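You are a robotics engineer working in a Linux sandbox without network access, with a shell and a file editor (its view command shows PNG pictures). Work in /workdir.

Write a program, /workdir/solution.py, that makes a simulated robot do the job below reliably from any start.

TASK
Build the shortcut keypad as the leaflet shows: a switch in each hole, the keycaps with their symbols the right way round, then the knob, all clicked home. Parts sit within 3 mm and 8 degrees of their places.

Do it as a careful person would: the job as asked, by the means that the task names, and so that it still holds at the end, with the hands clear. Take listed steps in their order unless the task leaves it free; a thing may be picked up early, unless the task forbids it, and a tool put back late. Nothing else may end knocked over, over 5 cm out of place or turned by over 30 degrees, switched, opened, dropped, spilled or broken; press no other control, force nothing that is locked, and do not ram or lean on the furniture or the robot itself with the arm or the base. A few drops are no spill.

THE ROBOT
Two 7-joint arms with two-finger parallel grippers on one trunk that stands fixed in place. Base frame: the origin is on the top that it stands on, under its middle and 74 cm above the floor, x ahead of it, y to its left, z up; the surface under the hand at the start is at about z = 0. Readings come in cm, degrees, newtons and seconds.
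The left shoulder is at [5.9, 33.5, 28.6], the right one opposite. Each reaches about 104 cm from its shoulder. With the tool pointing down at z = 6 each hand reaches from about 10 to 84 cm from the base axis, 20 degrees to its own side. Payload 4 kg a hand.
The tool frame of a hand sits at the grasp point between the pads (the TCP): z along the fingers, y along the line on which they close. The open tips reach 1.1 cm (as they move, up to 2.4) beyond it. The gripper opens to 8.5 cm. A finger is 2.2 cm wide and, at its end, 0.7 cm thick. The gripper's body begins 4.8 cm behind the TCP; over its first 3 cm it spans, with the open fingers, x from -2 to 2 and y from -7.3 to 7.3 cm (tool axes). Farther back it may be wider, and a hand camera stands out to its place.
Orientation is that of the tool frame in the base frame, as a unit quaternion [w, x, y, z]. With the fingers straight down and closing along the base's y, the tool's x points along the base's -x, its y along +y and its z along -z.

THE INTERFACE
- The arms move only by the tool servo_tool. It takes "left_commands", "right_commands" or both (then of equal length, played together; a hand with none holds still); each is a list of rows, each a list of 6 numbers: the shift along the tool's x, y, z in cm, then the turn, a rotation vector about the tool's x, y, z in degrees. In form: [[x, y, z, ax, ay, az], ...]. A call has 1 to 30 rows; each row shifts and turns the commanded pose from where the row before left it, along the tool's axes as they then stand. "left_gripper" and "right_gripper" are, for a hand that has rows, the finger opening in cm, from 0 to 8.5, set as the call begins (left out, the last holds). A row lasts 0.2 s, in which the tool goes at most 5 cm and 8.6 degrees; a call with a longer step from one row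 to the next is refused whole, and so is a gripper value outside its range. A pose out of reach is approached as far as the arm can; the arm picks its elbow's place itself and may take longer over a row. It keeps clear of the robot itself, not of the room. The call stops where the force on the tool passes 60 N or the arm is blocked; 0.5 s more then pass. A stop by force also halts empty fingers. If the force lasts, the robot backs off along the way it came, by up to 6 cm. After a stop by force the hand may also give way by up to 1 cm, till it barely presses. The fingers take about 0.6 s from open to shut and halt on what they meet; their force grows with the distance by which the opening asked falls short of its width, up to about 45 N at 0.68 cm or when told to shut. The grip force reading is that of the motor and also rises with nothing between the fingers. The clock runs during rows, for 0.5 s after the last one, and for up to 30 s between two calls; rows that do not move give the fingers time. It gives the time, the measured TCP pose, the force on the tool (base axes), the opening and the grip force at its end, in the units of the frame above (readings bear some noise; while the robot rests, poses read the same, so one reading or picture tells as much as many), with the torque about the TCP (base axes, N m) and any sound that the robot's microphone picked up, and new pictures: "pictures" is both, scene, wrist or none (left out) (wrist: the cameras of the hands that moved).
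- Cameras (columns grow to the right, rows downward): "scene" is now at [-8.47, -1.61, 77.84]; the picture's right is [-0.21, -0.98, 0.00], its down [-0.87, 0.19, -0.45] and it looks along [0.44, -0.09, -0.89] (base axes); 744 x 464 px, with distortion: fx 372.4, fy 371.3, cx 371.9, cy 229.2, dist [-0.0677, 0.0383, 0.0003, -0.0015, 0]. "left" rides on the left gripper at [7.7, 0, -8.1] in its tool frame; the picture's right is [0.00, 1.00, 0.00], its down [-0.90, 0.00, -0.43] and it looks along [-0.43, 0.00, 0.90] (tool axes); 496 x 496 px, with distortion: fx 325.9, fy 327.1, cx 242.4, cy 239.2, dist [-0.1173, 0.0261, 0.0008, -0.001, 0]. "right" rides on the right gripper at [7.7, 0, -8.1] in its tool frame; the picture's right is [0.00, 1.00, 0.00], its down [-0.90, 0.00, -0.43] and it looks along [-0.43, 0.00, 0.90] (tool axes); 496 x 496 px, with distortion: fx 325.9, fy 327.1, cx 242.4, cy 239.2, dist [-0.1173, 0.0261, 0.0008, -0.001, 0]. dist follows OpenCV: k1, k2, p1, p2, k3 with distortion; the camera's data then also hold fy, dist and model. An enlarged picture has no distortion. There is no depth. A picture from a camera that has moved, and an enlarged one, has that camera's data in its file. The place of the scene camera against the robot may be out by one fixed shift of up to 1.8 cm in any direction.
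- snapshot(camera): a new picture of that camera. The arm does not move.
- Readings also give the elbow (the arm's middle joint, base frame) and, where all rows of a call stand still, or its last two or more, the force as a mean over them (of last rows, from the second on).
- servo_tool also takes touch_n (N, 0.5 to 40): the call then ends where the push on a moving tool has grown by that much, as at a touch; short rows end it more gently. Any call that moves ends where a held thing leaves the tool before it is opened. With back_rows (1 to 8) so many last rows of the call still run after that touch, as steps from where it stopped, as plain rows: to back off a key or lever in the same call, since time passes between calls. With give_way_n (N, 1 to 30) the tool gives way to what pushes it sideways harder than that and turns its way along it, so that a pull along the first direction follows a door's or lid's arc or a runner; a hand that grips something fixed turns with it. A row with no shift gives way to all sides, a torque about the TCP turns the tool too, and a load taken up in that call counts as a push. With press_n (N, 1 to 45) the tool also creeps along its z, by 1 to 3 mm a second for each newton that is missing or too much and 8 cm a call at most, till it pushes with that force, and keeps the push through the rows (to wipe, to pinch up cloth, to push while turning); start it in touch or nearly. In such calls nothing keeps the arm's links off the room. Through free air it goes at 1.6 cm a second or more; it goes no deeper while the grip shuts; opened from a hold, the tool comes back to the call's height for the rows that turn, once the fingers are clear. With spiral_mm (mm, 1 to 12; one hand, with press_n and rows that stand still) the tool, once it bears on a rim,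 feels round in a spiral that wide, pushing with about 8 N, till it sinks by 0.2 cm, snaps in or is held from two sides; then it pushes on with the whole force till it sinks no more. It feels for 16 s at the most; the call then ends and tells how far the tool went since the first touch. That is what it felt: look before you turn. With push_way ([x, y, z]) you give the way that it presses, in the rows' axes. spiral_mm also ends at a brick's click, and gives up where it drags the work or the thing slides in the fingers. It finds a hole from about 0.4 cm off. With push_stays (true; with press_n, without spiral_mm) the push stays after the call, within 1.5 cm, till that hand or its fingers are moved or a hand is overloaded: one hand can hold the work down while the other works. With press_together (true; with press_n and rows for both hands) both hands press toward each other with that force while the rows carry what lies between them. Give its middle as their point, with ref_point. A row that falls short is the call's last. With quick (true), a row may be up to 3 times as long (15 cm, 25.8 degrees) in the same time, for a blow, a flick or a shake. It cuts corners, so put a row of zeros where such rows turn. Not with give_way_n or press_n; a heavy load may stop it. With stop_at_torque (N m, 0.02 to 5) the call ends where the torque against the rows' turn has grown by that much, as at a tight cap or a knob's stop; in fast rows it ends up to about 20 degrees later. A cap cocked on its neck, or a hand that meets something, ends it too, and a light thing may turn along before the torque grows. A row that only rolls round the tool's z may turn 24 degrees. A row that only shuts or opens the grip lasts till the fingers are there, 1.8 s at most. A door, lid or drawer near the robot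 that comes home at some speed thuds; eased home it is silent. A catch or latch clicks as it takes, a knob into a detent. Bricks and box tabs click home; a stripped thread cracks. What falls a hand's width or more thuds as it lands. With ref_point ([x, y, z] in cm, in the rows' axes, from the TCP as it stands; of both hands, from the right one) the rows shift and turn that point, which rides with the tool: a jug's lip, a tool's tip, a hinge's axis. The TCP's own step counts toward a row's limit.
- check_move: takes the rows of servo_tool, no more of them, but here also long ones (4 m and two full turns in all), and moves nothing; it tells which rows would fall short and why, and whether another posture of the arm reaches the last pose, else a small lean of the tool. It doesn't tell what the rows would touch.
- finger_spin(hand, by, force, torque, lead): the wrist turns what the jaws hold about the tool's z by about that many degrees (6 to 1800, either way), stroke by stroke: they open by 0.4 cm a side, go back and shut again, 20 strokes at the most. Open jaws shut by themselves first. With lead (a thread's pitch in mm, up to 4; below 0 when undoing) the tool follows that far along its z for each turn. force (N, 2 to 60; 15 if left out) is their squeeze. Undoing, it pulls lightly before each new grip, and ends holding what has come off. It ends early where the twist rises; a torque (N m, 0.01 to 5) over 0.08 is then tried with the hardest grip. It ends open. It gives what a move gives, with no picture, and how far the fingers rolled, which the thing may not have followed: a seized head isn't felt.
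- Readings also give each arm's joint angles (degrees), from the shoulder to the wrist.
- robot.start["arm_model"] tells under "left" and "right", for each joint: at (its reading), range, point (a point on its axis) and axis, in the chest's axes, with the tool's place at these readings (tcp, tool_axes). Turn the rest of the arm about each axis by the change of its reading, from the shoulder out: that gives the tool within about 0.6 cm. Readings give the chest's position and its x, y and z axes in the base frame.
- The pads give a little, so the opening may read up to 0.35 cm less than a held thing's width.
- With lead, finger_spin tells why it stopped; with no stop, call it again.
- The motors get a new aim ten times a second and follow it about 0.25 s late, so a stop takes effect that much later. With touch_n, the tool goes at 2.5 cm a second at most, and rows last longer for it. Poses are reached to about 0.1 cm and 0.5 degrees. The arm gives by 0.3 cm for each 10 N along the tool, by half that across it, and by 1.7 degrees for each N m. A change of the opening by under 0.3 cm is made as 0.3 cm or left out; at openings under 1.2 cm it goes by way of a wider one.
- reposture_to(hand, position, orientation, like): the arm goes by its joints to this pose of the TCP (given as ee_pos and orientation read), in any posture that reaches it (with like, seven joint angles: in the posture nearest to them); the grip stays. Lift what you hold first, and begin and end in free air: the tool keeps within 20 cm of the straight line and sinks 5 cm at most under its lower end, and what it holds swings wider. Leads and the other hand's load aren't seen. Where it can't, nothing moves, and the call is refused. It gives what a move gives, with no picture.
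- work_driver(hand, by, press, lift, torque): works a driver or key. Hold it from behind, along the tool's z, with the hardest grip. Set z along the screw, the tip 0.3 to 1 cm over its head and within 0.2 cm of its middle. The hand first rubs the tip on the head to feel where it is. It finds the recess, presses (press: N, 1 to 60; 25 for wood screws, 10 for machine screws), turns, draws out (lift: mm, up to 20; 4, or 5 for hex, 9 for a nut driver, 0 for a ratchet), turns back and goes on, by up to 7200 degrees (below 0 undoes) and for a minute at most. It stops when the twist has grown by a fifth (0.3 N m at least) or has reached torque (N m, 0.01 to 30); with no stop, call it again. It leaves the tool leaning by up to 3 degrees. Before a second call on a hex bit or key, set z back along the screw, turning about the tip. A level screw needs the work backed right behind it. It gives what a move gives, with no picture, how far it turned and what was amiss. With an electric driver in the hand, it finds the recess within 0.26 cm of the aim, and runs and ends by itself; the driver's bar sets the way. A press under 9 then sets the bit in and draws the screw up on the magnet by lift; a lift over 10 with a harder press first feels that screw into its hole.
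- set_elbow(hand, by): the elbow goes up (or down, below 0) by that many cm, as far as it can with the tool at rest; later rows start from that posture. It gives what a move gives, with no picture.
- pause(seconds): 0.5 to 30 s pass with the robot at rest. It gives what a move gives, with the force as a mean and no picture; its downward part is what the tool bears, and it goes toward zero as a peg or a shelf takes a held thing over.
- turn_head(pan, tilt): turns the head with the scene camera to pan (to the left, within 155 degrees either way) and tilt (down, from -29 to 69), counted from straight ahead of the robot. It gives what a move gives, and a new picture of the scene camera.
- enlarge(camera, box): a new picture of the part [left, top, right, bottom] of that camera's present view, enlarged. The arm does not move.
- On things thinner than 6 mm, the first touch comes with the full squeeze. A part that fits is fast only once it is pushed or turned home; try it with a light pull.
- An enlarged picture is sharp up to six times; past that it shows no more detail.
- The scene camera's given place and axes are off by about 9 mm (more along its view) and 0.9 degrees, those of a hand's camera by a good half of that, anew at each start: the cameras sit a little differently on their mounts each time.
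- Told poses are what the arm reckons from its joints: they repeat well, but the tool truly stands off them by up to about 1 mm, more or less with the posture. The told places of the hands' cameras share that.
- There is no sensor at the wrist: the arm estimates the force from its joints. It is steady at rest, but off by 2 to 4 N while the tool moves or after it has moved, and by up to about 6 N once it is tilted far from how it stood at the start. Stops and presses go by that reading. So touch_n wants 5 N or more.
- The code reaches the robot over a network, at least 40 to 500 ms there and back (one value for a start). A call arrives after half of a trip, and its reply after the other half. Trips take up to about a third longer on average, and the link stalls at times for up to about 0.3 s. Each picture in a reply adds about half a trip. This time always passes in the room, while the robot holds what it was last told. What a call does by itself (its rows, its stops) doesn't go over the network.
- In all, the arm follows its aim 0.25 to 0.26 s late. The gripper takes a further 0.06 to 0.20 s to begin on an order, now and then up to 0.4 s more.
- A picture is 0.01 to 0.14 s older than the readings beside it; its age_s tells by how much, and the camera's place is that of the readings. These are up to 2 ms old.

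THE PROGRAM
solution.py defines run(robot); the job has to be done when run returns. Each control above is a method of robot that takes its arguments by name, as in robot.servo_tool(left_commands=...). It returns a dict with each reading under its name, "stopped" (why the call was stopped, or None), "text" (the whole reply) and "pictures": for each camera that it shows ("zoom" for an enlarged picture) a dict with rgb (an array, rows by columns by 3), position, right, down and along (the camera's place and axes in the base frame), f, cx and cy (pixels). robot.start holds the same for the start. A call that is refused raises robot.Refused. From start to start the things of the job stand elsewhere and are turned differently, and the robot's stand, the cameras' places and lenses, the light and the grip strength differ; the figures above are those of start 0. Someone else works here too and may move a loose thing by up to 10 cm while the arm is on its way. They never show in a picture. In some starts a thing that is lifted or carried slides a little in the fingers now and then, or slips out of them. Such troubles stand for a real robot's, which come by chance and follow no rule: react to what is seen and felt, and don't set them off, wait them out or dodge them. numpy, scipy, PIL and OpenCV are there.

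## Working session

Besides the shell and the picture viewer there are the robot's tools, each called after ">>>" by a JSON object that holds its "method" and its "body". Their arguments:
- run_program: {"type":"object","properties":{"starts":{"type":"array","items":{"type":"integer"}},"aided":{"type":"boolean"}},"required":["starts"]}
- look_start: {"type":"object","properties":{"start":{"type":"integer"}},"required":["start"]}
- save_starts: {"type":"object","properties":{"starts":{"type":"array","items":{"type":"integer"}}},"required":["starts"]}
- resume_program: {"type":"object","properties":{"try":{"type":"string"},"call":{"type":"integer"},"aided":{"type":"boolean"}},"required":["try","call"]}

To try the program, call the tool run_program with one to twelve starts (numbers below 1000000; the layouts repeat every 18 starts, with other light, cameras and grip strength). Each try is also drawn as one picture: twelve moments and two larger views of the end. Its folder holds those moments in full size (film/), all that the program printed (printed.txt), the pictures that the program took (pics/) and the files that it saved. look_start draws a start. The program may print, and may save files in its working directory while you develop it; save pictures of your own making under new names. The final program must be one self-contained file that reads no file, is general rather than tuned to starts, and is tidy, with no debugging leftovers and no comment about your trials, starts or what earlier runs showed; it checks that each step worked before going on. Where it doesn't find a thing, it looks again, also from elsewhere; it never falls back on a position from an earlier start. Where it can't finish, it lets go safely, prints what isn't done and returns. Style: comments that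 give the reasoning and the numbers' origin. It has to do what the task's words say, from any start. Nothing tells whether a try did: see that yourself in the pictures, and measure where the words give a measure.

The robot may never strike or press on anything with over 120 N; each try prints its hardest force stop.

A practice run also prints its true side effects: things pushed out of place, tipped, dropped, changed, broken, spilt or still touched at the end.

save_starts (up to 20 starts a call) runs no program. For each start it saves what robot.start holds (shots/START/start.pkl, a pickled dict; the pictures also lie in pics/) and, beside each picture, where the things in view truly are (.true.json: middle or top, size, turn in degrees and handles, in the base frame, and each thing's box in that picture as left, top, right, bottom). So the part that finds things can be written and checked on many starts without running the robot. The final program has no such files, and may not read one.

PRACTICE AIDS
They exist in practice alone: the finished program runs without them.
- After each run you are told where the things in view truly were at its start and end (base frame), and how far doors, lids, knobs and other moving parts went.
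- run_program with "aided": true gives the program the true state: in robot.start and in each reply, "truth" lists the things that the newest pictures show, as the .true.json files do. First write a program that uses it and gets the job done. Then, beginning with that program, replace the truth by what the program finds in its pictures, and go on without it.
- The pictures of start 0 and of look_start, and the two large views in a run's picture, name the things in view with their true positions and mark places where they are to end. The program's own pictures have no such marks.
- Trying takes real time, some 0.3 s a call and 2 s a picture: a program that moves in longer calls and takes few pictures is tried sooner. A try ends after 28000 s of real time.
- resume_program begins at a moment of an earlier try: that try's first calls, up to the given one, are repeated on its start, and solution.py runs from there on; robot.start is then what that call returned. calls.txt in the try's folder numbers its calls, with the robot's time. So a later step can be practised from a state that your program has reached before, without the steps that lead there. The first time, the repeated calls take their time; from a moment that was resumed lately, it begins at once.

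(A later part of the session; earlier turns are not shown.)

```bash
cd /workdir && cat src/50_job.py | cut -c1-220
```

```text
# ------------------------------------------------------------------------------ the workplace

# The leaflet's stand, upright in the frame of the sheet's lower edge.
STAND = [Solid(WHITE, (rectangle(-21.5, 21.5, -0.5, 20), -0.3),
               (rectangle(-21.5, 21.5, 14.8, 20), 26.3))]
BENCH = [prism(WHITE, square(200), -5, 0)]
UNKNOWN_THING = [prism(BLACK, disc(1.2, 12), 0, 1.7)]
KEYPAD_BLOCK = [prism(BLACK, oblong(*PLATE_HALF), -PLATE_HEIGHT, 0),
                prism(BLACK, oblong(6.3, 2.7), 0, 2.0)]
OVERHEAD = 33.0     # TCP height at which the fingertips pass 4 cm over the stand
CARRY = 4.4         # a carried part clears the keys by 0.8 cm, and has no far way to fall
MID_REACH = (42, 0)             # the hands reach 10 to 84 cm out
WINDINGS = (0, 70, -70, 130, -130)      # angles of the last joint, from the easiest on
LOOSELY = (1, 1, 1, 5, 1, 1)    # the doubt about a pose seen by a camera that is not calibrated


@functools.lru_cache(maxsize=None)
def hand_points(gap):
    return np.vstack([edge_points(finger_shape(gap), 0.5, ends=True)[0],
                      edge_points(WRIST_SHAPE, 2.5, ends=True)[0]])


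def room_between(points, bodies):
    return min((solid.distance(apply(inverse(pose), points)).min()
                for shape, pose in bodies for solid in shape), default=np.inf)


class Workplace:
    """What is known about the bench, how it is found out, and how the arms get about."""

    def __init__(self, robot):
        self.robot = robot
        self.scene = Camera(robot, "scene")
        self.arms = [Arm(robot, "left"), Arm(robot, "right")]
        self.working = None     # the one arm that is not parked
        self.keypad = None
        self.stand = None
        self.margin = 5.0       # kept from the stand; it shrinks as the cameras are calibrated
        self.head = {}          # the pan and tilt of the latest scene view
        self.loose = []         # the things that lie about
        self.clutter = []       # those that were no parts when nothing had been touched yet
        self.spots = []         # points of the bench that are known to be flat
        self.fitted = []        # the steps that are done

    # Getting about

    def headroom(self, arm, poses, gap):
        """The least distance of hand and forearm from the stand, less the margin."""
        points = []
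        for pose in poses:
            forearm = np.linspace(apply(pose, (0, 0, -HAND)), arm.elbow_for(pose), 8)
            points += [apply(pose, hand_points(gap)), forearm - (0, 0, 5)]
        return room_between(np.vstack(points), [(STAND, self.stand)]) - self.margin

    def routes(self, arm, start, goal, gap):
        """Ways between two stations that keep off the stand, the plainest first."""
        def via(place, height):
            at = [np.r_[place, height, station[3], 180, 0] for station in (start, goal)]
            return [[(at[0] + at[1]) / 2, goal], [*at, goal]]

        low = max(min(start[2], goal[2]), CARRY + 2.6)
        over = [np.r_[end[:2], max(OVERHEAD, end[2]), end[3:]] for end in (start, goal)]
        in_the_open = (32, 0)       # between the arms, where both can turn the hand all round
        least = min(0, self.headroom(arm, [nudge(start)], gap))
        for way in ([goal], *via(self.keypad[:2, 3], low), *via(in_the_open, low), [*over, goal],
                    *via(in_the_open, OVERHEAD)):
            poses = [pose for leg in zip([start, *way], way) for pose in glide(*leg, 3, 15)[1:]]
            if self.headroom(arm, poses, gap) >= least:
                yield way

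    def engage(self, arm):
        if self.working is not arm:
            self.park()

    def way_to(self, arm, pose, gap, then=()):
        """A way to the pose that the arm can follow and go on from, or None."""
        if arm.strain(pose) == np.inf:
            return None
        self.engage(arm)
        for way in itertools.islice(self.routes(arm, arm.here(), arm.station(pose), gap), 4):
            verdict = arm.check([*way, *then])
            if "fall short" not in verdict:
                return way
            if "no clear posture" in verdict:
                break
        return None

    def travel(self, arm, pose, gap=None):
        """Takes the arm to the pose, with the other one parked; False if there is no way."""
        way = self.way_to(arm, pose, round(arm.gap, 1) if gap is None else gap)
        note("  travel", arm.name, pose, None if way is None else len(way), arm.reading("joint angles"), level=2)  #dbg
        if way is not None:
            self.working = arm
            arm.follow(way, gap)
        return way is not None

    def hover(self, arm, point, wound, gap):
        """Goes there, fingers down, with the last joint about so far from mid-range."""
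        yaw = arm.bearing(tool_pose(point, 0)) + 180 + wound
        return self.travel(arm, tool_pose(point, yaw), gap)

    def hover_anyhow(self, arm, point, gap):
        return any(self.hover(arm, point, wound, gap) for wound in WINDINGS)

    def parking_pose(self, arm):
        """Ahead of the shoulder and higher than the stand, where the arm hides nothing."""
        return tool_pose((45, np.sign(arm.shoulder[1]) * 43, 38), 180)

    def park(self):
        arm = self.working
        if arm is not None:
            if not self.travel(arm, self.parking_pose(arm), 3.0):
                raise Trouble(f"the {arm.name} arm finds no way back")
            self.working = None

    def mend_posture(self):
        """Undoes a flipped wrist, between the arms and higher than the stand."""
        arm = self.working
        if arm is not None and arm.wrist_is_flipped:
            note("FLIPPED", arm.name, arm.reading("joint angles"))  #dbg
            place = 32, np.sign(arm.shoulder[1]) * 12, OVERHEAD
            if self.hover_anyhow(arm, place, 3.0) and arm.reading("joint angles")[5] < 0:
                arm.unflip_wrist()

    # Getting to know the cameras

    def prepare(self):
        """Clears the view, calibrates the cameras and notes what lies on the bench."""
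        for arm in self.arms:
            # The hands may start next to the stand, so they first go straight up.
            arm.move_near(raised(arm.pose, 38 - arm.pose[2, 3]))
            arm.follow([arm.station(self.parking_pose(arm))])
        for _ in range(4):
            with contextlib.suppress(*MISHAPS):
                if self.get_bearings():
                    break
            note("TROUBLE bearings again")  #dbg
        else:
            raise Stuck("the cameras get no good view of the keypad")
        self.survey(next(self.scene_views()))
        self.clutter = [thing for thing in self.loose if thing.kind is None]
        # What lies between the kit's parts is flat bench. Clear of the robot's foot, that is a
        # safe place to put one down.
        kit = [part.middle for part in self.loose if part.kind]
        kit += list(apply(self.keypad, np.c_[square(8), np.zeros(4)]))
        hull = cv2.convexHull(np.float32(kit)[:, :2].copy())
        grid = plane_grid(frame(self.keypad[:3, 3]), 30, 30, 3)[..., :2].reshape(-1, 2)
        self.spots = [spot for spot in grid
                      if spot[0] > 16 and cv2.pointPolygonTest(hull, spot.tolist(), False) > 0]

    def get_bearings(self):
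        """Calibrates all three cameras on the keypad; False if that was moved meanwhile, or if
        the views were poor."""
        self.park()
        if not any(self.first_sight(view) for view in self.scene_views()):
            raise Stuck("the keypad and its leaflet are not to be seen")
        first = self.keypad

        def unmoved():
            self.park()
            view = self.scene_view()
            again = find_keypad(view, first[:3, 3], 3, [])
            note("unmoved?", first, again)  #dbg
            same = (again is not None and apart(again, first) < 0.5
                    and abs(wrap(yaw_of(again) - yaw_of(first), 180)) < 2)
            return view if same else None

        if not any(self.glimpse(arm) for arm in self.arms) or not unmoved():
            return False
        # The scene camera's error is common to the keypad and the stand.
        self.stand, self.margin = shifted(self.stand, (self.keypad - first)[:3, 3]), 2.0
        able = [arm for arm in self.arms if self.glimpse(arm) and self.calibrate_hand(arm)]
        view = unmoved()
        if able and view:
            self.arms = able
            self.calibrate_scene(view, first)
        return bool(able and view)

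    def scene_view(self):
        return View(self.robot.turn_head(**self.head)["pictures"]["scene"], self.scene)

    def scene_views(self):
        """The bench from straight ahead and, if asked for more, with the head to either side."""
        for pan in (0, -25, 25):
            self.head = {"pan": pan, "tilt": 58}
            yield self.scene_view()

    def first_sight(self, view):
        """Finds keypad and stand with the scene camera as it is told; gives whether it has."""
        seen = find_keypad(view, (*MID_REACH, PLATE_HEIGHT), 36, [], (1, 1, 3, 5, 0, 0),
                           rises=(-3, 0, 3))
        if seen is None:
            return False
        # The camera's errors add up to several cm in height. The keypad's size tells how many.
        self.scene.zero += seen[2, 3] - PLATE_HEIGHT
        self.keypad = raised(seen, PLATE_HEIGHT - seen[2, 3])
        self.stand, self.margin = find_leaflet(View(view.picture, self.scene), self.keypad), 5.0
        return self.stand is not None

    def glimpse(self, arm):
        """Finds the keypad with a hand's camera that need not be calibrated yet."""
        if not self.hover_anyhow(arm, raised(self.keypad, 17)[:3, 3], 0.0):
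            return False
        seen = find_keypad(arm.view(), self.keypad[:3, 3], 14, [], LOOSELY)
        if seen is not None:
            self.keypad = frame((*seen[:2, 3], PLATE_HEIGHT), yaw_of(seen))
        return seen is not None

    def calibrate_hand(self, arm):
        """Feels the plate's height, then looks at it from all round; False if out of reach."""
        seen = self.keypad
        if not self.hover_anyhow(arm, raised(seen, 5.5)[:3, 3], 0.0):
            return False
        touched = arm.sink(6, briskly=2.2, slowly=2.0)
        error = arm.pose[2, 3] - fingertip(0) - PLATE_HEIGHT
        arm.move_near(raised(arm.pose, 3.5))
        if not touched or abs(error) > 0.5:
            return False
        arm.camera.zero += error
        sightings = []
        # The last joint's angle, and where the plate is in the tool frame: near and far, left and
        # right, and on the camera's side of the fingers. The last two are spares.
        for wound, *place in ((0, 2, 0, 6), (80, 2, 0, 6), (40, 4, 5, 15), (-40, 1, -5, 15),
                              (-80, 2, 0, 6), (-130, 2, 0, 9), (130, 2, 0, 9)):
            yaw = arm.bearing(tool_pose(seen[:3, 3], 0)) + 180 + wound
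            lookout = tool_pose(seen[:3, 3], yaw) @ inverse(frame(place))
            if len(sightings) < 5 and self.travel(arm, lookout, 0.0):
                view = arm.view()
                pose = find_keypad(view, seen[:3, 3], 2, [], LOOSELY)
                if pose is not None and apart(pose, seen) < 2.5:
                    sightings.append((view, pose))
        if len(sightings) < 3:
            return False
        self.keypad, support = calibrate(arm.camera, sightings, seen, (2, 2, 5))
        note("keypad", self.keypad)  #dbg
        return support > 0.7

    def calibrate_scene(self, view, rough):
        """Sets the scene camera by the keypad as the hands know it, then finds the stand anew."""
        close = self.scene.close_up(view, rough[:3, 3], 9)
        pose = fit_keypad(close, rough, [], (1, 1, 2, 3, 1, 1), (12, 6, 3, 1.5))[0]
        calibrate(self.scene, [(close, pose)], self.keypad, (0.02, 0.02, 0.1))
        stand = find_leaflet(View(view.picture, self.scene), self.keypad)
        if stand is not None:
            self.stand, self.margin = stand, 1.2

    # Looking

    def known(self, kind):
        return [part for part in self.loose if part.kind is kind]

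    def big_things(self):
        return [(STAND, self.stand), (keypad_shape(self.fitted), self.keypad)]

    def take_stock(self, view, around, half, tipped=None, expected=False):
        """Replaces what was known within half cm of a point by what the view shows there."""
        view.blockers += self.big_things()
        found = find_parts(view, around, half, tipped, self.clutter, expected)

        def outdated(old):
            covered = np.abs(old.middle - around)[:2].max() < half - 0.5
            return (any(np.linalg.norm(old.middle - new.middle) <= 1.6 for new in found)
                    or covered and in_sight(view, old.middle))

        self.loose = found + [old for old in self.loose if not outdated(old)]
        return found

    def survey(self, view, tipped=None):
        """Goes through the bench within reach in nine tiles that are enlarged about 3.5 times."""
        for tile in itertools.product((-29, 0, 29), (-31, 0, 31)):
            middle = np.r_[np.add(MID_REACH, tile), 0.8]
            self.take_stock(self.scene.close_up(view, middle, 16.5), middle, 16, tipped)
        note("survey", [(p.kind.name[:3], p.middle[:2].round().astype(int).tolist(), round(p.score, 2), round(tilt_of(p.pose))) for p in self.loose if p.kind])  #dbg

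    def look_closer(self, part):
        """Measures a part with a hand's camera, from as near as a hand gets."""
        inward = unit(self.keypad[:2, 3] - part.middle[:2])
        for back, arm, wound in itertools.product((4, 10, 16), self.arms, WINDINGS):
            if self.hover(arm, (*(part.middle[:2] + back * inward), 14), wound, 6.0):
                view = arm.view()
                if in_sight(view, part.middle):
                    self.take_stock(view, part.middle, 6, part.kind, expected=True)
                    return

    def refit_keypad(self, arm):
        """Measures the keypad with the hand's camera; gives the view, or None if it is gone."""
        view = arm.view()
        pose = measure_keypad(view, self.keypad, self.fitted)
        if pose is None:
            rough = find_keypad(view, self.keypad[:3, 3], 12, self.fitted, yaw=yaw_of(self.keypad))
            pose = None if rough is None else measure_keypad(view, rough, self.fitted)
            note("  keypad found", pose)  #dbg
        if pose is None:
            return None
        self.keypad = pose
        return view

    def keypad_views(self):
        """Views of the keypad, each with its arm: from where the hand is, then from all round."""
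        arm = self.working
        if arm is not None and apart(arm.pose, self.keypad) < 9:
            view = self.refit_keypad(arm)
            if view is not None:
                yield arm, view
        for turn in (90, 270, 0, 180):
            lookout = self.keypad @ tool_pose((0, 0, 0), turn) @ frame((-3.5, 0, -12))
            arms = sorted(self.arms, key=lambda arm: arm is not self.working)
            arm = next((arm for arm in arms if self.travel(arm, lookout, 3.0)), None)
            view = arm and self.refit_keypad(arm)
            if view is not None:
                yield arm, view
            elif arm is not None:
                self.seek_keypad()

    def seek_keypad(self):
        """After the keypad has been moved: finds it with the scene camera."""
        self.park()
        for view in self.scene_views():
            view.blockers = [(STAND, self.stand)]
            pose = find_keypad(view, self.keypad[:3, 3], 20, self.fitted, yaw=yaw_of(self.keypad))
            if pose is not None:
                self.keypad = pose
                return
        raise Trouble("the keypad is not to be seen")

    def search(self, kind):
        """Looks for a kind of part: with the head from three sides, then with a hand from above."""
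        self.park()
        for view in self.scene_views():
            self.survey(view, kind)
            if self.known(kind):
                return True
        places = plane_grid(frame((*self.keypad[:2, 3], 18)), 36, 36, 18).reshape(-1, 3)
        for place in sorted(places, key=lambda place: np.linalg.norm(place - self.keypad[:3, 3])):
            arms = sorted(self.arms, key=lambda arm: np.linalg.norm(place - arm.shoulder))
            with contextlib.suppress(Trouble):
                arm = next((arm for arm in arms if self.hover(arm, place, 0, 6.0)), None)
                if arm is not None:
                    self.take_stock(arm.view(), apply(arm.pose, (6, 0, 0)), 14, kind)
            if self.known(kind):
                return True
        return False
```

```bash
cd /workdir && head -30 runs/031_start310/calls.txt; ls runs/031_start310/pics | head -30; ls runs/031_start310/pics | wc -l; cat dev/story.py dev/callof.py dev/mont.py dev/build.py
```

```text
1 1.2 s servo_tool
2 3.6 s servo_tool
3 6.1 s servo_tool
4 8.5 s servo_tool
5 9.9 s servo_tool
6 12.4 s servo_tool
7 13.9 s set_elbow
8 16.4 s servo_tool
9 18.8 s servo_tool
10 20.0 s turn_head
11 29.8 s check_move
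12 31.4 s servo_tool
13 34.9 s servo_tool
14 36.5 s servo_tool
15 37.7 s pause
16 37.8 s snapshot
17 38.9 s check_move
18 40.5 s servo_tool
19 43.8 s servo_tool
20 44.8 s servo_tool
21 45.9 s turn_head
22 46.7 s check_move
23 50.1 s servo_tool
24 51.3 s pause
25 51.4 s snapshot
26 52.5 s check_move
27 53.9 s servo_tool
28 58.3 s servo_tool
29 59.3 s servo_tool
30 59.5 s check_move
000_left.json
000_left.png
000_right.json
000_right.png
000_scene.json
000_scene.png
013_scene.json
013_scene.png
021_left.json
021_left.png
027_scene.json
027_scene.png
032_left.json
032_left.png
041_left.json
041_left.png
047_left.json
047_left.png
052_left.json
052_left.png
058_left.json
058_left.png
063_left.json
063_left.png
075_right.json
075_right.png
085_right.json
085_right.png
092_right.json
092_right.png
222
import sys,re
# one line per step: what happened
for run in sys.argv[1:]:
    L=open(run+'/log.txt').read().splitlines(); print('##',run,L[-1][:60]); out=[]
    for l in L+['0 === step end']:
        if '=== step' in l:
            if len(out)>1 and any(not o.startswith(('home','ok')) for o in out[1:]): print(' '.join(out)[:900])
            out=['['+' '.join(l.split()[3:5])+']']; seen=False
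        elif m:=re.search(r'INJECT (\w+) .*?\[(.*?)\]',l): out.append(m[1].upper()+'('+','.join(m[2].split()[:2])+')')
        elif m:=re.search(r'STRAY \((.*?)\|(.*?)\) (\S+)',l): out.append('stray(z%s s%s)'%(m[1].split()[2],m[3]))
        elif m:=re.search(r' plan (\w)\w+ .*?\((.*?)\|(.*?)\).* (home|aside|pinch \S+) \d+',l):
            if seen or 'pinch' in m[4] and out[-1].startswith('stray'): out.append(m[4].replace(' ','')+('' if abs(float(m[3].split()[1]))<5 else '/%d'%float(m[3].split()[1])))
            seen=False
        elif '  seen' in l: seen=True
        elif m:=re.search(r"TROUBLE Trouble\(.(.*).\)",l):
            seen=False
            if m[1]!='injected': out.append('!'+m[1].replace('the ','')[:42]+'!')
        elif 'survey' in l and out: out.append('survey')
        elif m:=re.search(r'felt \[(.*?)\]',l): out.append('spiral'+m[1].split()[2])
        elif re.search('CRASH|Error|wide|keypad found|heard (?!snap)|unmoved.*None',l): out.append('<'+' '.join(l.split()[1:4])+'>')
exec(open('dev/held_set.py').read().split("if __name__")[0])
run=sys.argv[1]; S=held_set(run)
pics=sorted([f for f in glob.glob(run+'/pics/*.json') if '/000_' not in f and 'true' not in f],key=lambda f:int(os.path.basename(f).split('_')[0]))
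calls=[l.split() for l in open(run+'/calls.txt') if l.split()[0].isdigit()]
pc=[int(c[0]) for c in calls if c[-1] in('snapshot','enlarge','turn_head')]
for e in S:
    if e['kind'].name.startswith(sys.argv[2]):
        n=pc[pics.index(e['path']+'.json')]; print(e['kind'].name,e['hand'],n,[(c[0],c[1],c[-1][:5]) for c in calls if n<=int(c[0])<n+9])
import sys,cv2,numpy as np
def mont(files,cols,size=None,out='/workdir/tmp/m.png'):
    ims=[cv2.imread(f) if isinstance(f,str) else f for f in files]
    if size: ims=[cv2.resize(i,(size,int(size*ims[0].shape[0]/ims[0].shape[1])),interpolation=cv2.INTER_AREA) for i in ims]
    while len(ims)%cols: ims.append(ims[0]*0)
    cv2.imwrite(out,np.vstack([np.hstack(ims[i:i+cols]) for i in range(0,len(ims),cols)]))
if __name__=='__main__':
    mont(sys.argv[3:],int(sys.argv[1]),int(sys.argv[2]))
import glob,sys
src=''.join(open(f).read() for f in sorted(glob.glob('/workdir/src/[0-9]*.py')))
if 'final' in sys.argv:
    src=''.join(l for l in src.splitlines(True) if not l.rstrip().endswith('#dbg'))
else:
    src+='''

import time as _time, traceback as _tb
_LOG=open('log.txt','w'); _T0=_time.time()
def note(*a,level=1):
    if level<3: print('%5.0f'%(_time.time()-_T0)+('~' if level>1 else ' '),*['(%.2f %.2f %.2f | %.1f %.1f %.1f)'%(*x[:3,3],*angles_of(x)) if getattr(x,'shape',None)==(4,4) else x for x in a],file=_LOG,flush=True)
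_run=run
def run(robot):
    np.set_printoptions(suppress=True,linewidth=200)
    try: _run(robot)
    except BaseException:
        note('CRASH',_tb.format_exc()); print('CRASH')
    note('END cpu',_time.process_time())
'''
for mode in sys.argv[1:]:
    if mode!='final': src+=open(f'/workdir/dev/inject_{mode}.py').read()
open('/workdir/solution.py','w').write(src.rstrip('\n')+'\n')
compile(src,'s','exec')
```

```bash
cd /workdir && python - <<'E'
import glob,os,json
for s in (310,805):
    run=f'runs/031_start{s}'
    pics=sorted([f for f in glob.glob(run+'/pics/*.json') if '/000_' not in f and 'true' not in f],key=lambda f:int(os.path.basename(f).split('_')[0]))
    calls=[l.split() for l in open(run+'/calls.txt') if l.split()[0].isdigit()]
    pc=[(int(c[0]),c[1]) for c in calls if c[-1] in('snapshot','enlarge','turn_head')]
    print(s,len(pics),len(pc))
    out=[]
    for p,c in zip(pics,pc):
        n=os.path.basename(p)[:-5]
        out.append(n.split('_')[0]+n.split('_')[1][0]+'@'+str(c[0]))
    print(' '.join(out))
E
cat runs/031_start310/pics/021_left.json
```

```text
310 108 108
013s@10 021l@16 027s@21 032l@25 041l@33 047l@38 052l@42 058l@47 063l@51 075r@61 085r@69 092r@75 097r@79 103r@84 107r@88 111s@91 112z@92 113s@93 114z@94 115z@95 116z@96 117z@97 118z@98 119z@99 121z@100 122z@101 123z@102 131l@109 143z@120 145l@122 159l@134 170l@144 182z@155 184l@157 192l@164 203l@174 215z@185 217l@187 230l@199 241l@209 253z@220 255l@222 268l@234 278l@243 283l@248 295z@259 297l@261 306l@269 316l@279 328z@290 330l@292 343l@304 353l@314 365z@325 367l@327 380l@339 390l@349 401l@359 406l@364 417z@375 419l@377 427l@384 437l@394 449z@405 451l@407 458l@414 469l@424 488l@442 494l@448 505z@459 507l@461 520l@473 536r@489 549z@501 551r@503 562r@514 574r@525 585z@536 587r@538 599r@550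 611r@561 622z@572 624r@574 631r@581 642r@591 653z@602 655r@604 667r@616 680r@628 692z@640 694r@642 702r@649 712r@659 723z@670 725r@672 732r@679 744r@690 755z@701 757r@703 769r@715 780r@725 791z@736 793r@738 804r@749 814r@759 826z@770 828r@772 835r@779
805 130 130
011s@9 016l@13 020s@16 025l@20 034l@28 040l@33 045l@37 051l@42 055l@46 060l@50 070r@58 080r@66 087r@72 092r@76 098r@81 102r@85 106s@88 107z@89 108s@90 109z@91 110z@92 111z@93 112z@94 113z@95 114z@96 115z@97 117z@98 118z@99 124r@104 136z@115 138r@117 147r@125 159r@135 171r@146 177r@151 184r@157 192r@164 199r@170 205r@175 217z@186 219r@188 226r@195 237r@205 249z@216 251r@218 261r@227 272r@237 283z@248 285r@250 297r@261 308r@271 319z@282 321r@284 330r@292 340r@302 352z@313 354r@315 362r@322 372r@332 384z@343 386r@345 398r@357 409r@367 420z@378 422r@380 435r@392 445s@401 446z@402 447z@403 448z@404 449z@405 450z@406 451z@407 452z@408 453z@409 454z@410 459l@415 485l@440 497l@451 523l@476 532r@485 559r@511 565r@516 576z@527 578r@529 585r@536 600l@550 610l@560 616l@566 635l@584 640l@589 651z@600 653l@602 661l@610 675r@623 687z@635 689r@637 696r@644 707r@654 718z@665 720r@667 727r@674 738r@684 749z@695 751r@697 763r@709 774r@720 787z@732 789r@734 796r@741 806r@751 817z@762 819r@764 827r@771 838r@782 849z@793 851r@795 859r@803 870r@813 881z@824 883r@826 890r@833 902r@845 915z@857 917r@859 929r@871 939r@881 951z@893 953r@895 962r@903
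{"position": [32.61, -15.01, 26.75], "right": [-0.8802, -0.4745, 0.0008], "down": [-0.4281, 0.795, 0.4297], "along": [-0.2045, 0.378, -0.903], "f": 325.9, "cx": 242.4, "cy": 239.2, "fy": 327.1, "dist": [-0.1173, 0.0261, 0.0008, -0.001, 0], "model": "radial", "age_s": 0.042}
```

```bash
cd /workdir && P=runs/031_start310/pics; python dev/mont.py 4 496 $P/268_left.png $P/278_left.png $P/283_left.png $P/297_left.png $P/390_left.png $P/401_left.png $P/406_left.png $P/419_left.png $P/469_left.png $P/488_left.png $P/494_left.png $P/507_left.png; sed -n '349,365p;424,450p' runs/031_start310/calls.txt | tr '\n' ';'
```

```text
349 466.5 s snapshot;350 467.3 s check_move;351 467.5 s check_move;352 468.5 s servo_tool;353 473.0 s servo_tool;354 474.1 s servo_tool;355 475.5 s servo_tool;356 476.9 s servo_tool;357 478.2 s servo_tool;358 479.4 s pause;359 479.5 s snapshot;360 480.6 s check_move;361 480.7 s check_move;362 481.9 s servo_tool;363 483.1 s pause;364 483.2 s snapshot;365 484.0 s check_move;424 561.5 s snapshot;425 563.3 s check_move;426 563.4 s check_move;427 565.5 s servo_tool;428 567.5 s servo_tool;429 572.2 s servo_tool;430 573.3 s servo_tool;431 574.3 s servo_tool;432 576.0 s servo_tool;433 577.8 s servo_tool;434 577.9 s check_move;435 581.3 s servo_tool;436 586.1 s servo_tool;437 587.6 s servo_tool;438 588.8 s servo_tool;439 589.0 s check_move;440 590.2 s servo_tool;441 591.3 s pause;442 591.5 s snapshot;443 592.3 s check_move;444 592.4 s check_move;445 594.4 s servo_tool;446 596.5 s servo_tool;447 597.6 s pause;448 597.8 s snapshot;449 598.6 s check_move;450 598.8 s check_move;
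```

View /workdir/tmp/m.png

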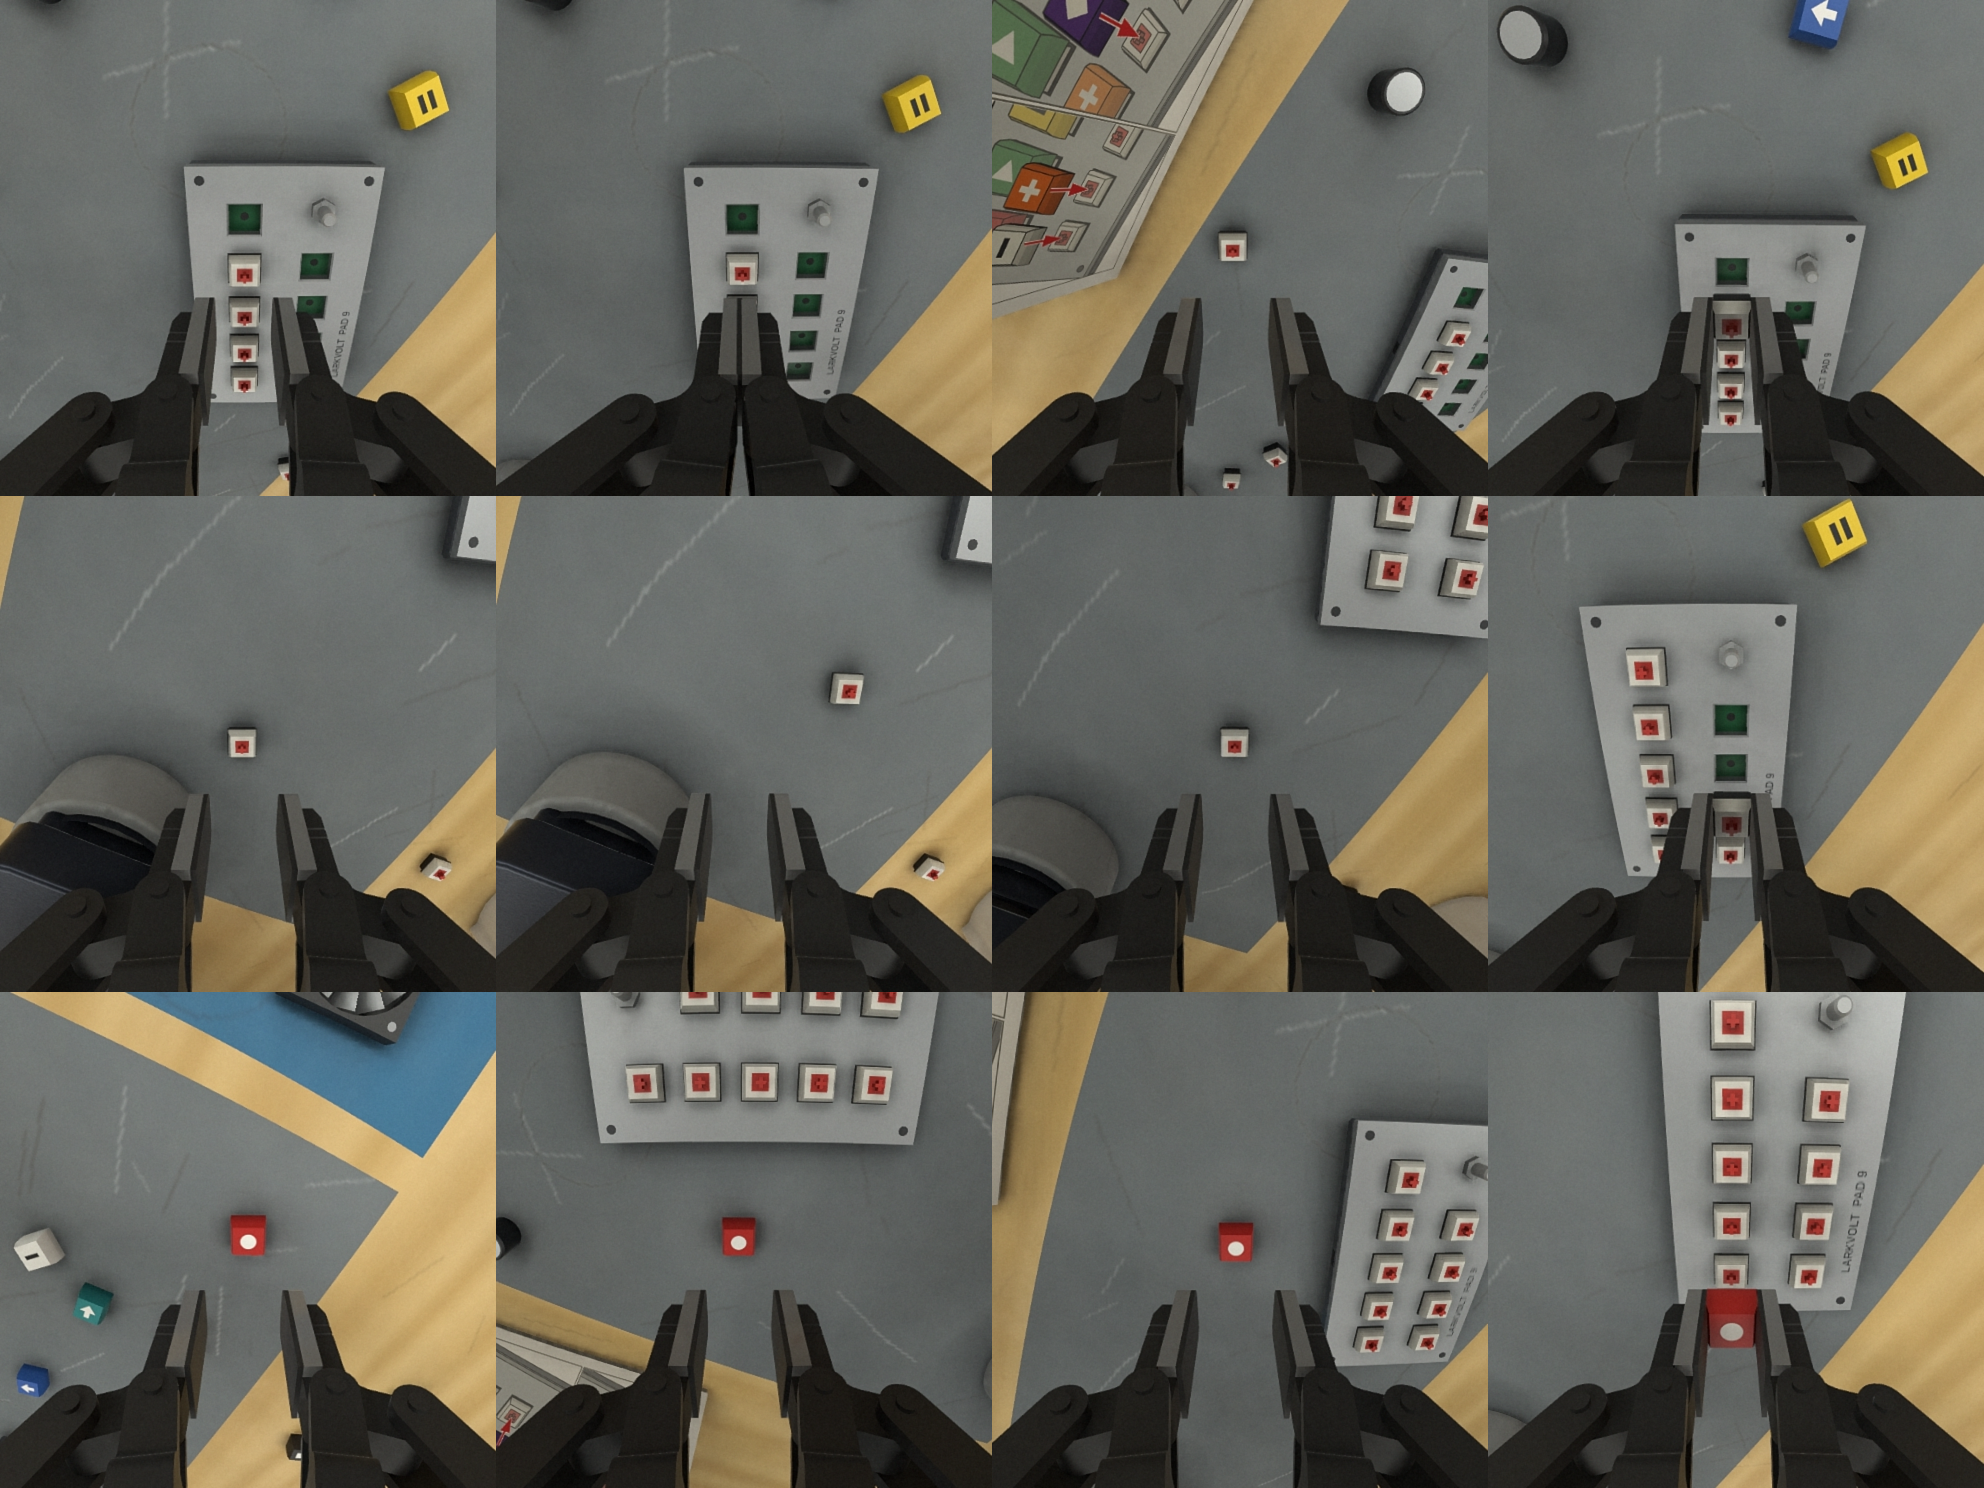

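```bash
cd /workdir && P=runs/031_start805/pics; python dev/mont.py 4 480 $P/159_right.png $P/171_right.png $P/177_right.png $P/184_right.png $P/192_right.png $P/199_right.png $P/205_right.png $P/219_right.png $P/459_left.png $P/485_left.png $P/497_left.png $P/523_left.png $P/532_right.png $P/559_right.png $P/565_right.png $P/578_right.png 2>&1 | tail -1; ls $P | grep -E '^(5[0-9][0-9]|4[5-9][0-9])_.*png' | tr '\n' ' '; sed -n '135,152p;415,520p' runs/031_start805/calls.txt | tr '\n' ';'
```

```text
450_zoom.png 451_zoom.png 452_zoom.png 453_zoom.png 454_zoom.png 459_left.png 485_left.png 497_left.png 523_left.png 532_right.png 559_right.png 565_right.png 576_zoom.png 578_right.png 585_right.png 135 185.8 s snapshot;136 187.2 s check_move;137 187.3 s check_move;138 188.4 s servo_tool;139 192.9 s servo_tool;140 193.9 s servo_tool;141 195.3 s servo_tool;142 196.5 s servo_tool;143 197.7 s servo_tool;144 199.0 s servo_tool;145 200.1 s pause;146 200.2 s snapshot;147 202.2 s check_move;148 204.4 s servo_tool;149 206.7 s servo_tool;150 207.8 s pause;151 207.9 s snapshot;152 217.1 s check_move;415 565.5 s snapshot;416 566.5 s check_move;417 566.6 s check_move;418 567.8 s servo_tool;419 569.1 s servo_tool;420 570.4 s servo_tool;421 575.0 s servo_tool;422 576.0 s servo_tool;423 577.4 s servo_tool;424 578.4 s servo_tool;425 578.6 s check_move;426 580.0 s servo_tool;427 581.4 s servo_tool;428 582.8 s servo_tool;429 584.2 s servo_tool;430 585.7 s servo_tool;431 590.0 s set_elbow;432 594.0 s servo_tool;433 595.4 s servo_tool;434 596.6 s servo_tool;435 596.8 s check_move;436 598.8 s servo_tool;437 600.3 s servo_tool;438 601.7 s servo_tool;439 602.9 s pause;440 603.0 s snapshot;441 603.8 s check_move;442 606.2 s servo_tool;443 612.4 s servo_tool;444 619.1 s servo_tool;445 621.7 s servo_tool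;446 624.7 s servo_tool;447 625.2 s check_move;448 625.4 s check_move;449 627.8 s servo_tool;450 628.9 s pause;451 629.0 s snapshot;452 630.5 s check_move;453 630.6 s check_move;454 631.9 s servo_tool;455 633.1 s servo_tool;456 634.5 s servo_tool;457 639.2 s servo_tool;458 640.3 s servo_tool;459 641.7 s servo_tool;460 642.7 s servo_tool;461 642.8 s check_move;462 644.5 s servo_tool;463 646.1 s servo_tool;464 647.8 s servo_tool;465 649.4 s servo_tool;466 651.0 s servo_tool;467 654.7 s set_elbow;468 659.2 s servo_tool;469 660.6 s servo_tool;470 661.8 s servo_tool;471 661.9 s check_move;472 663.5 s servo_tool;473 664.9 s servo_tool;474 666.3 s servo_tool;475 667.5 s pause;476 667.6 s snapshot;477 668.5 s check_move;478 670.7 s servo_tool;479 673.0 s servo_tool;480 673.1 s check_move;481 673.2 s check_move;482 675.2 s servo_tool;483 677.3 s servo_tool;484 678.4 s pause;485 678.5 s snapshot;486 679.6 s check_move;487 679.7 s check_move;488 681.0 s servo_tool;489 682.3 s servo_tool;490 683.5 s servo_tool;491 685.4 s set_elbow;492 689.9 s servo_tool;493 691.0 s servo_tool;494 692.4 s servo_tool;495 693.4 s servo_tool;496 693.6 s check_move;497 695.0 s servo_tool;498 696.4 s servo_tool;499 697.8 s servo_tool;500 699.3 s servo_tool;501 700.9 s set_elbow;502 702.3 s servo_tool;503 706.6 s servo_tool;504 708.0 s servo_tool;505 709.2 s servo_tool;506 709.4 s check_move;507 710.8 s servo_tool;508 712.2 s servo_tool;509 713.6 s servo_tool;510 714.9 s pause;511 715.0 s snapshot;512 715.8 s check_move;513 715.9 s check_move;514 717.4 s servo_tool;515 718.5 s pause;516 718.6 s snapshot;517 719.5 s check_move;518 719.6 s check_move;519 720.6 s servo_tool;520 725.5 s servo_tool;
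```

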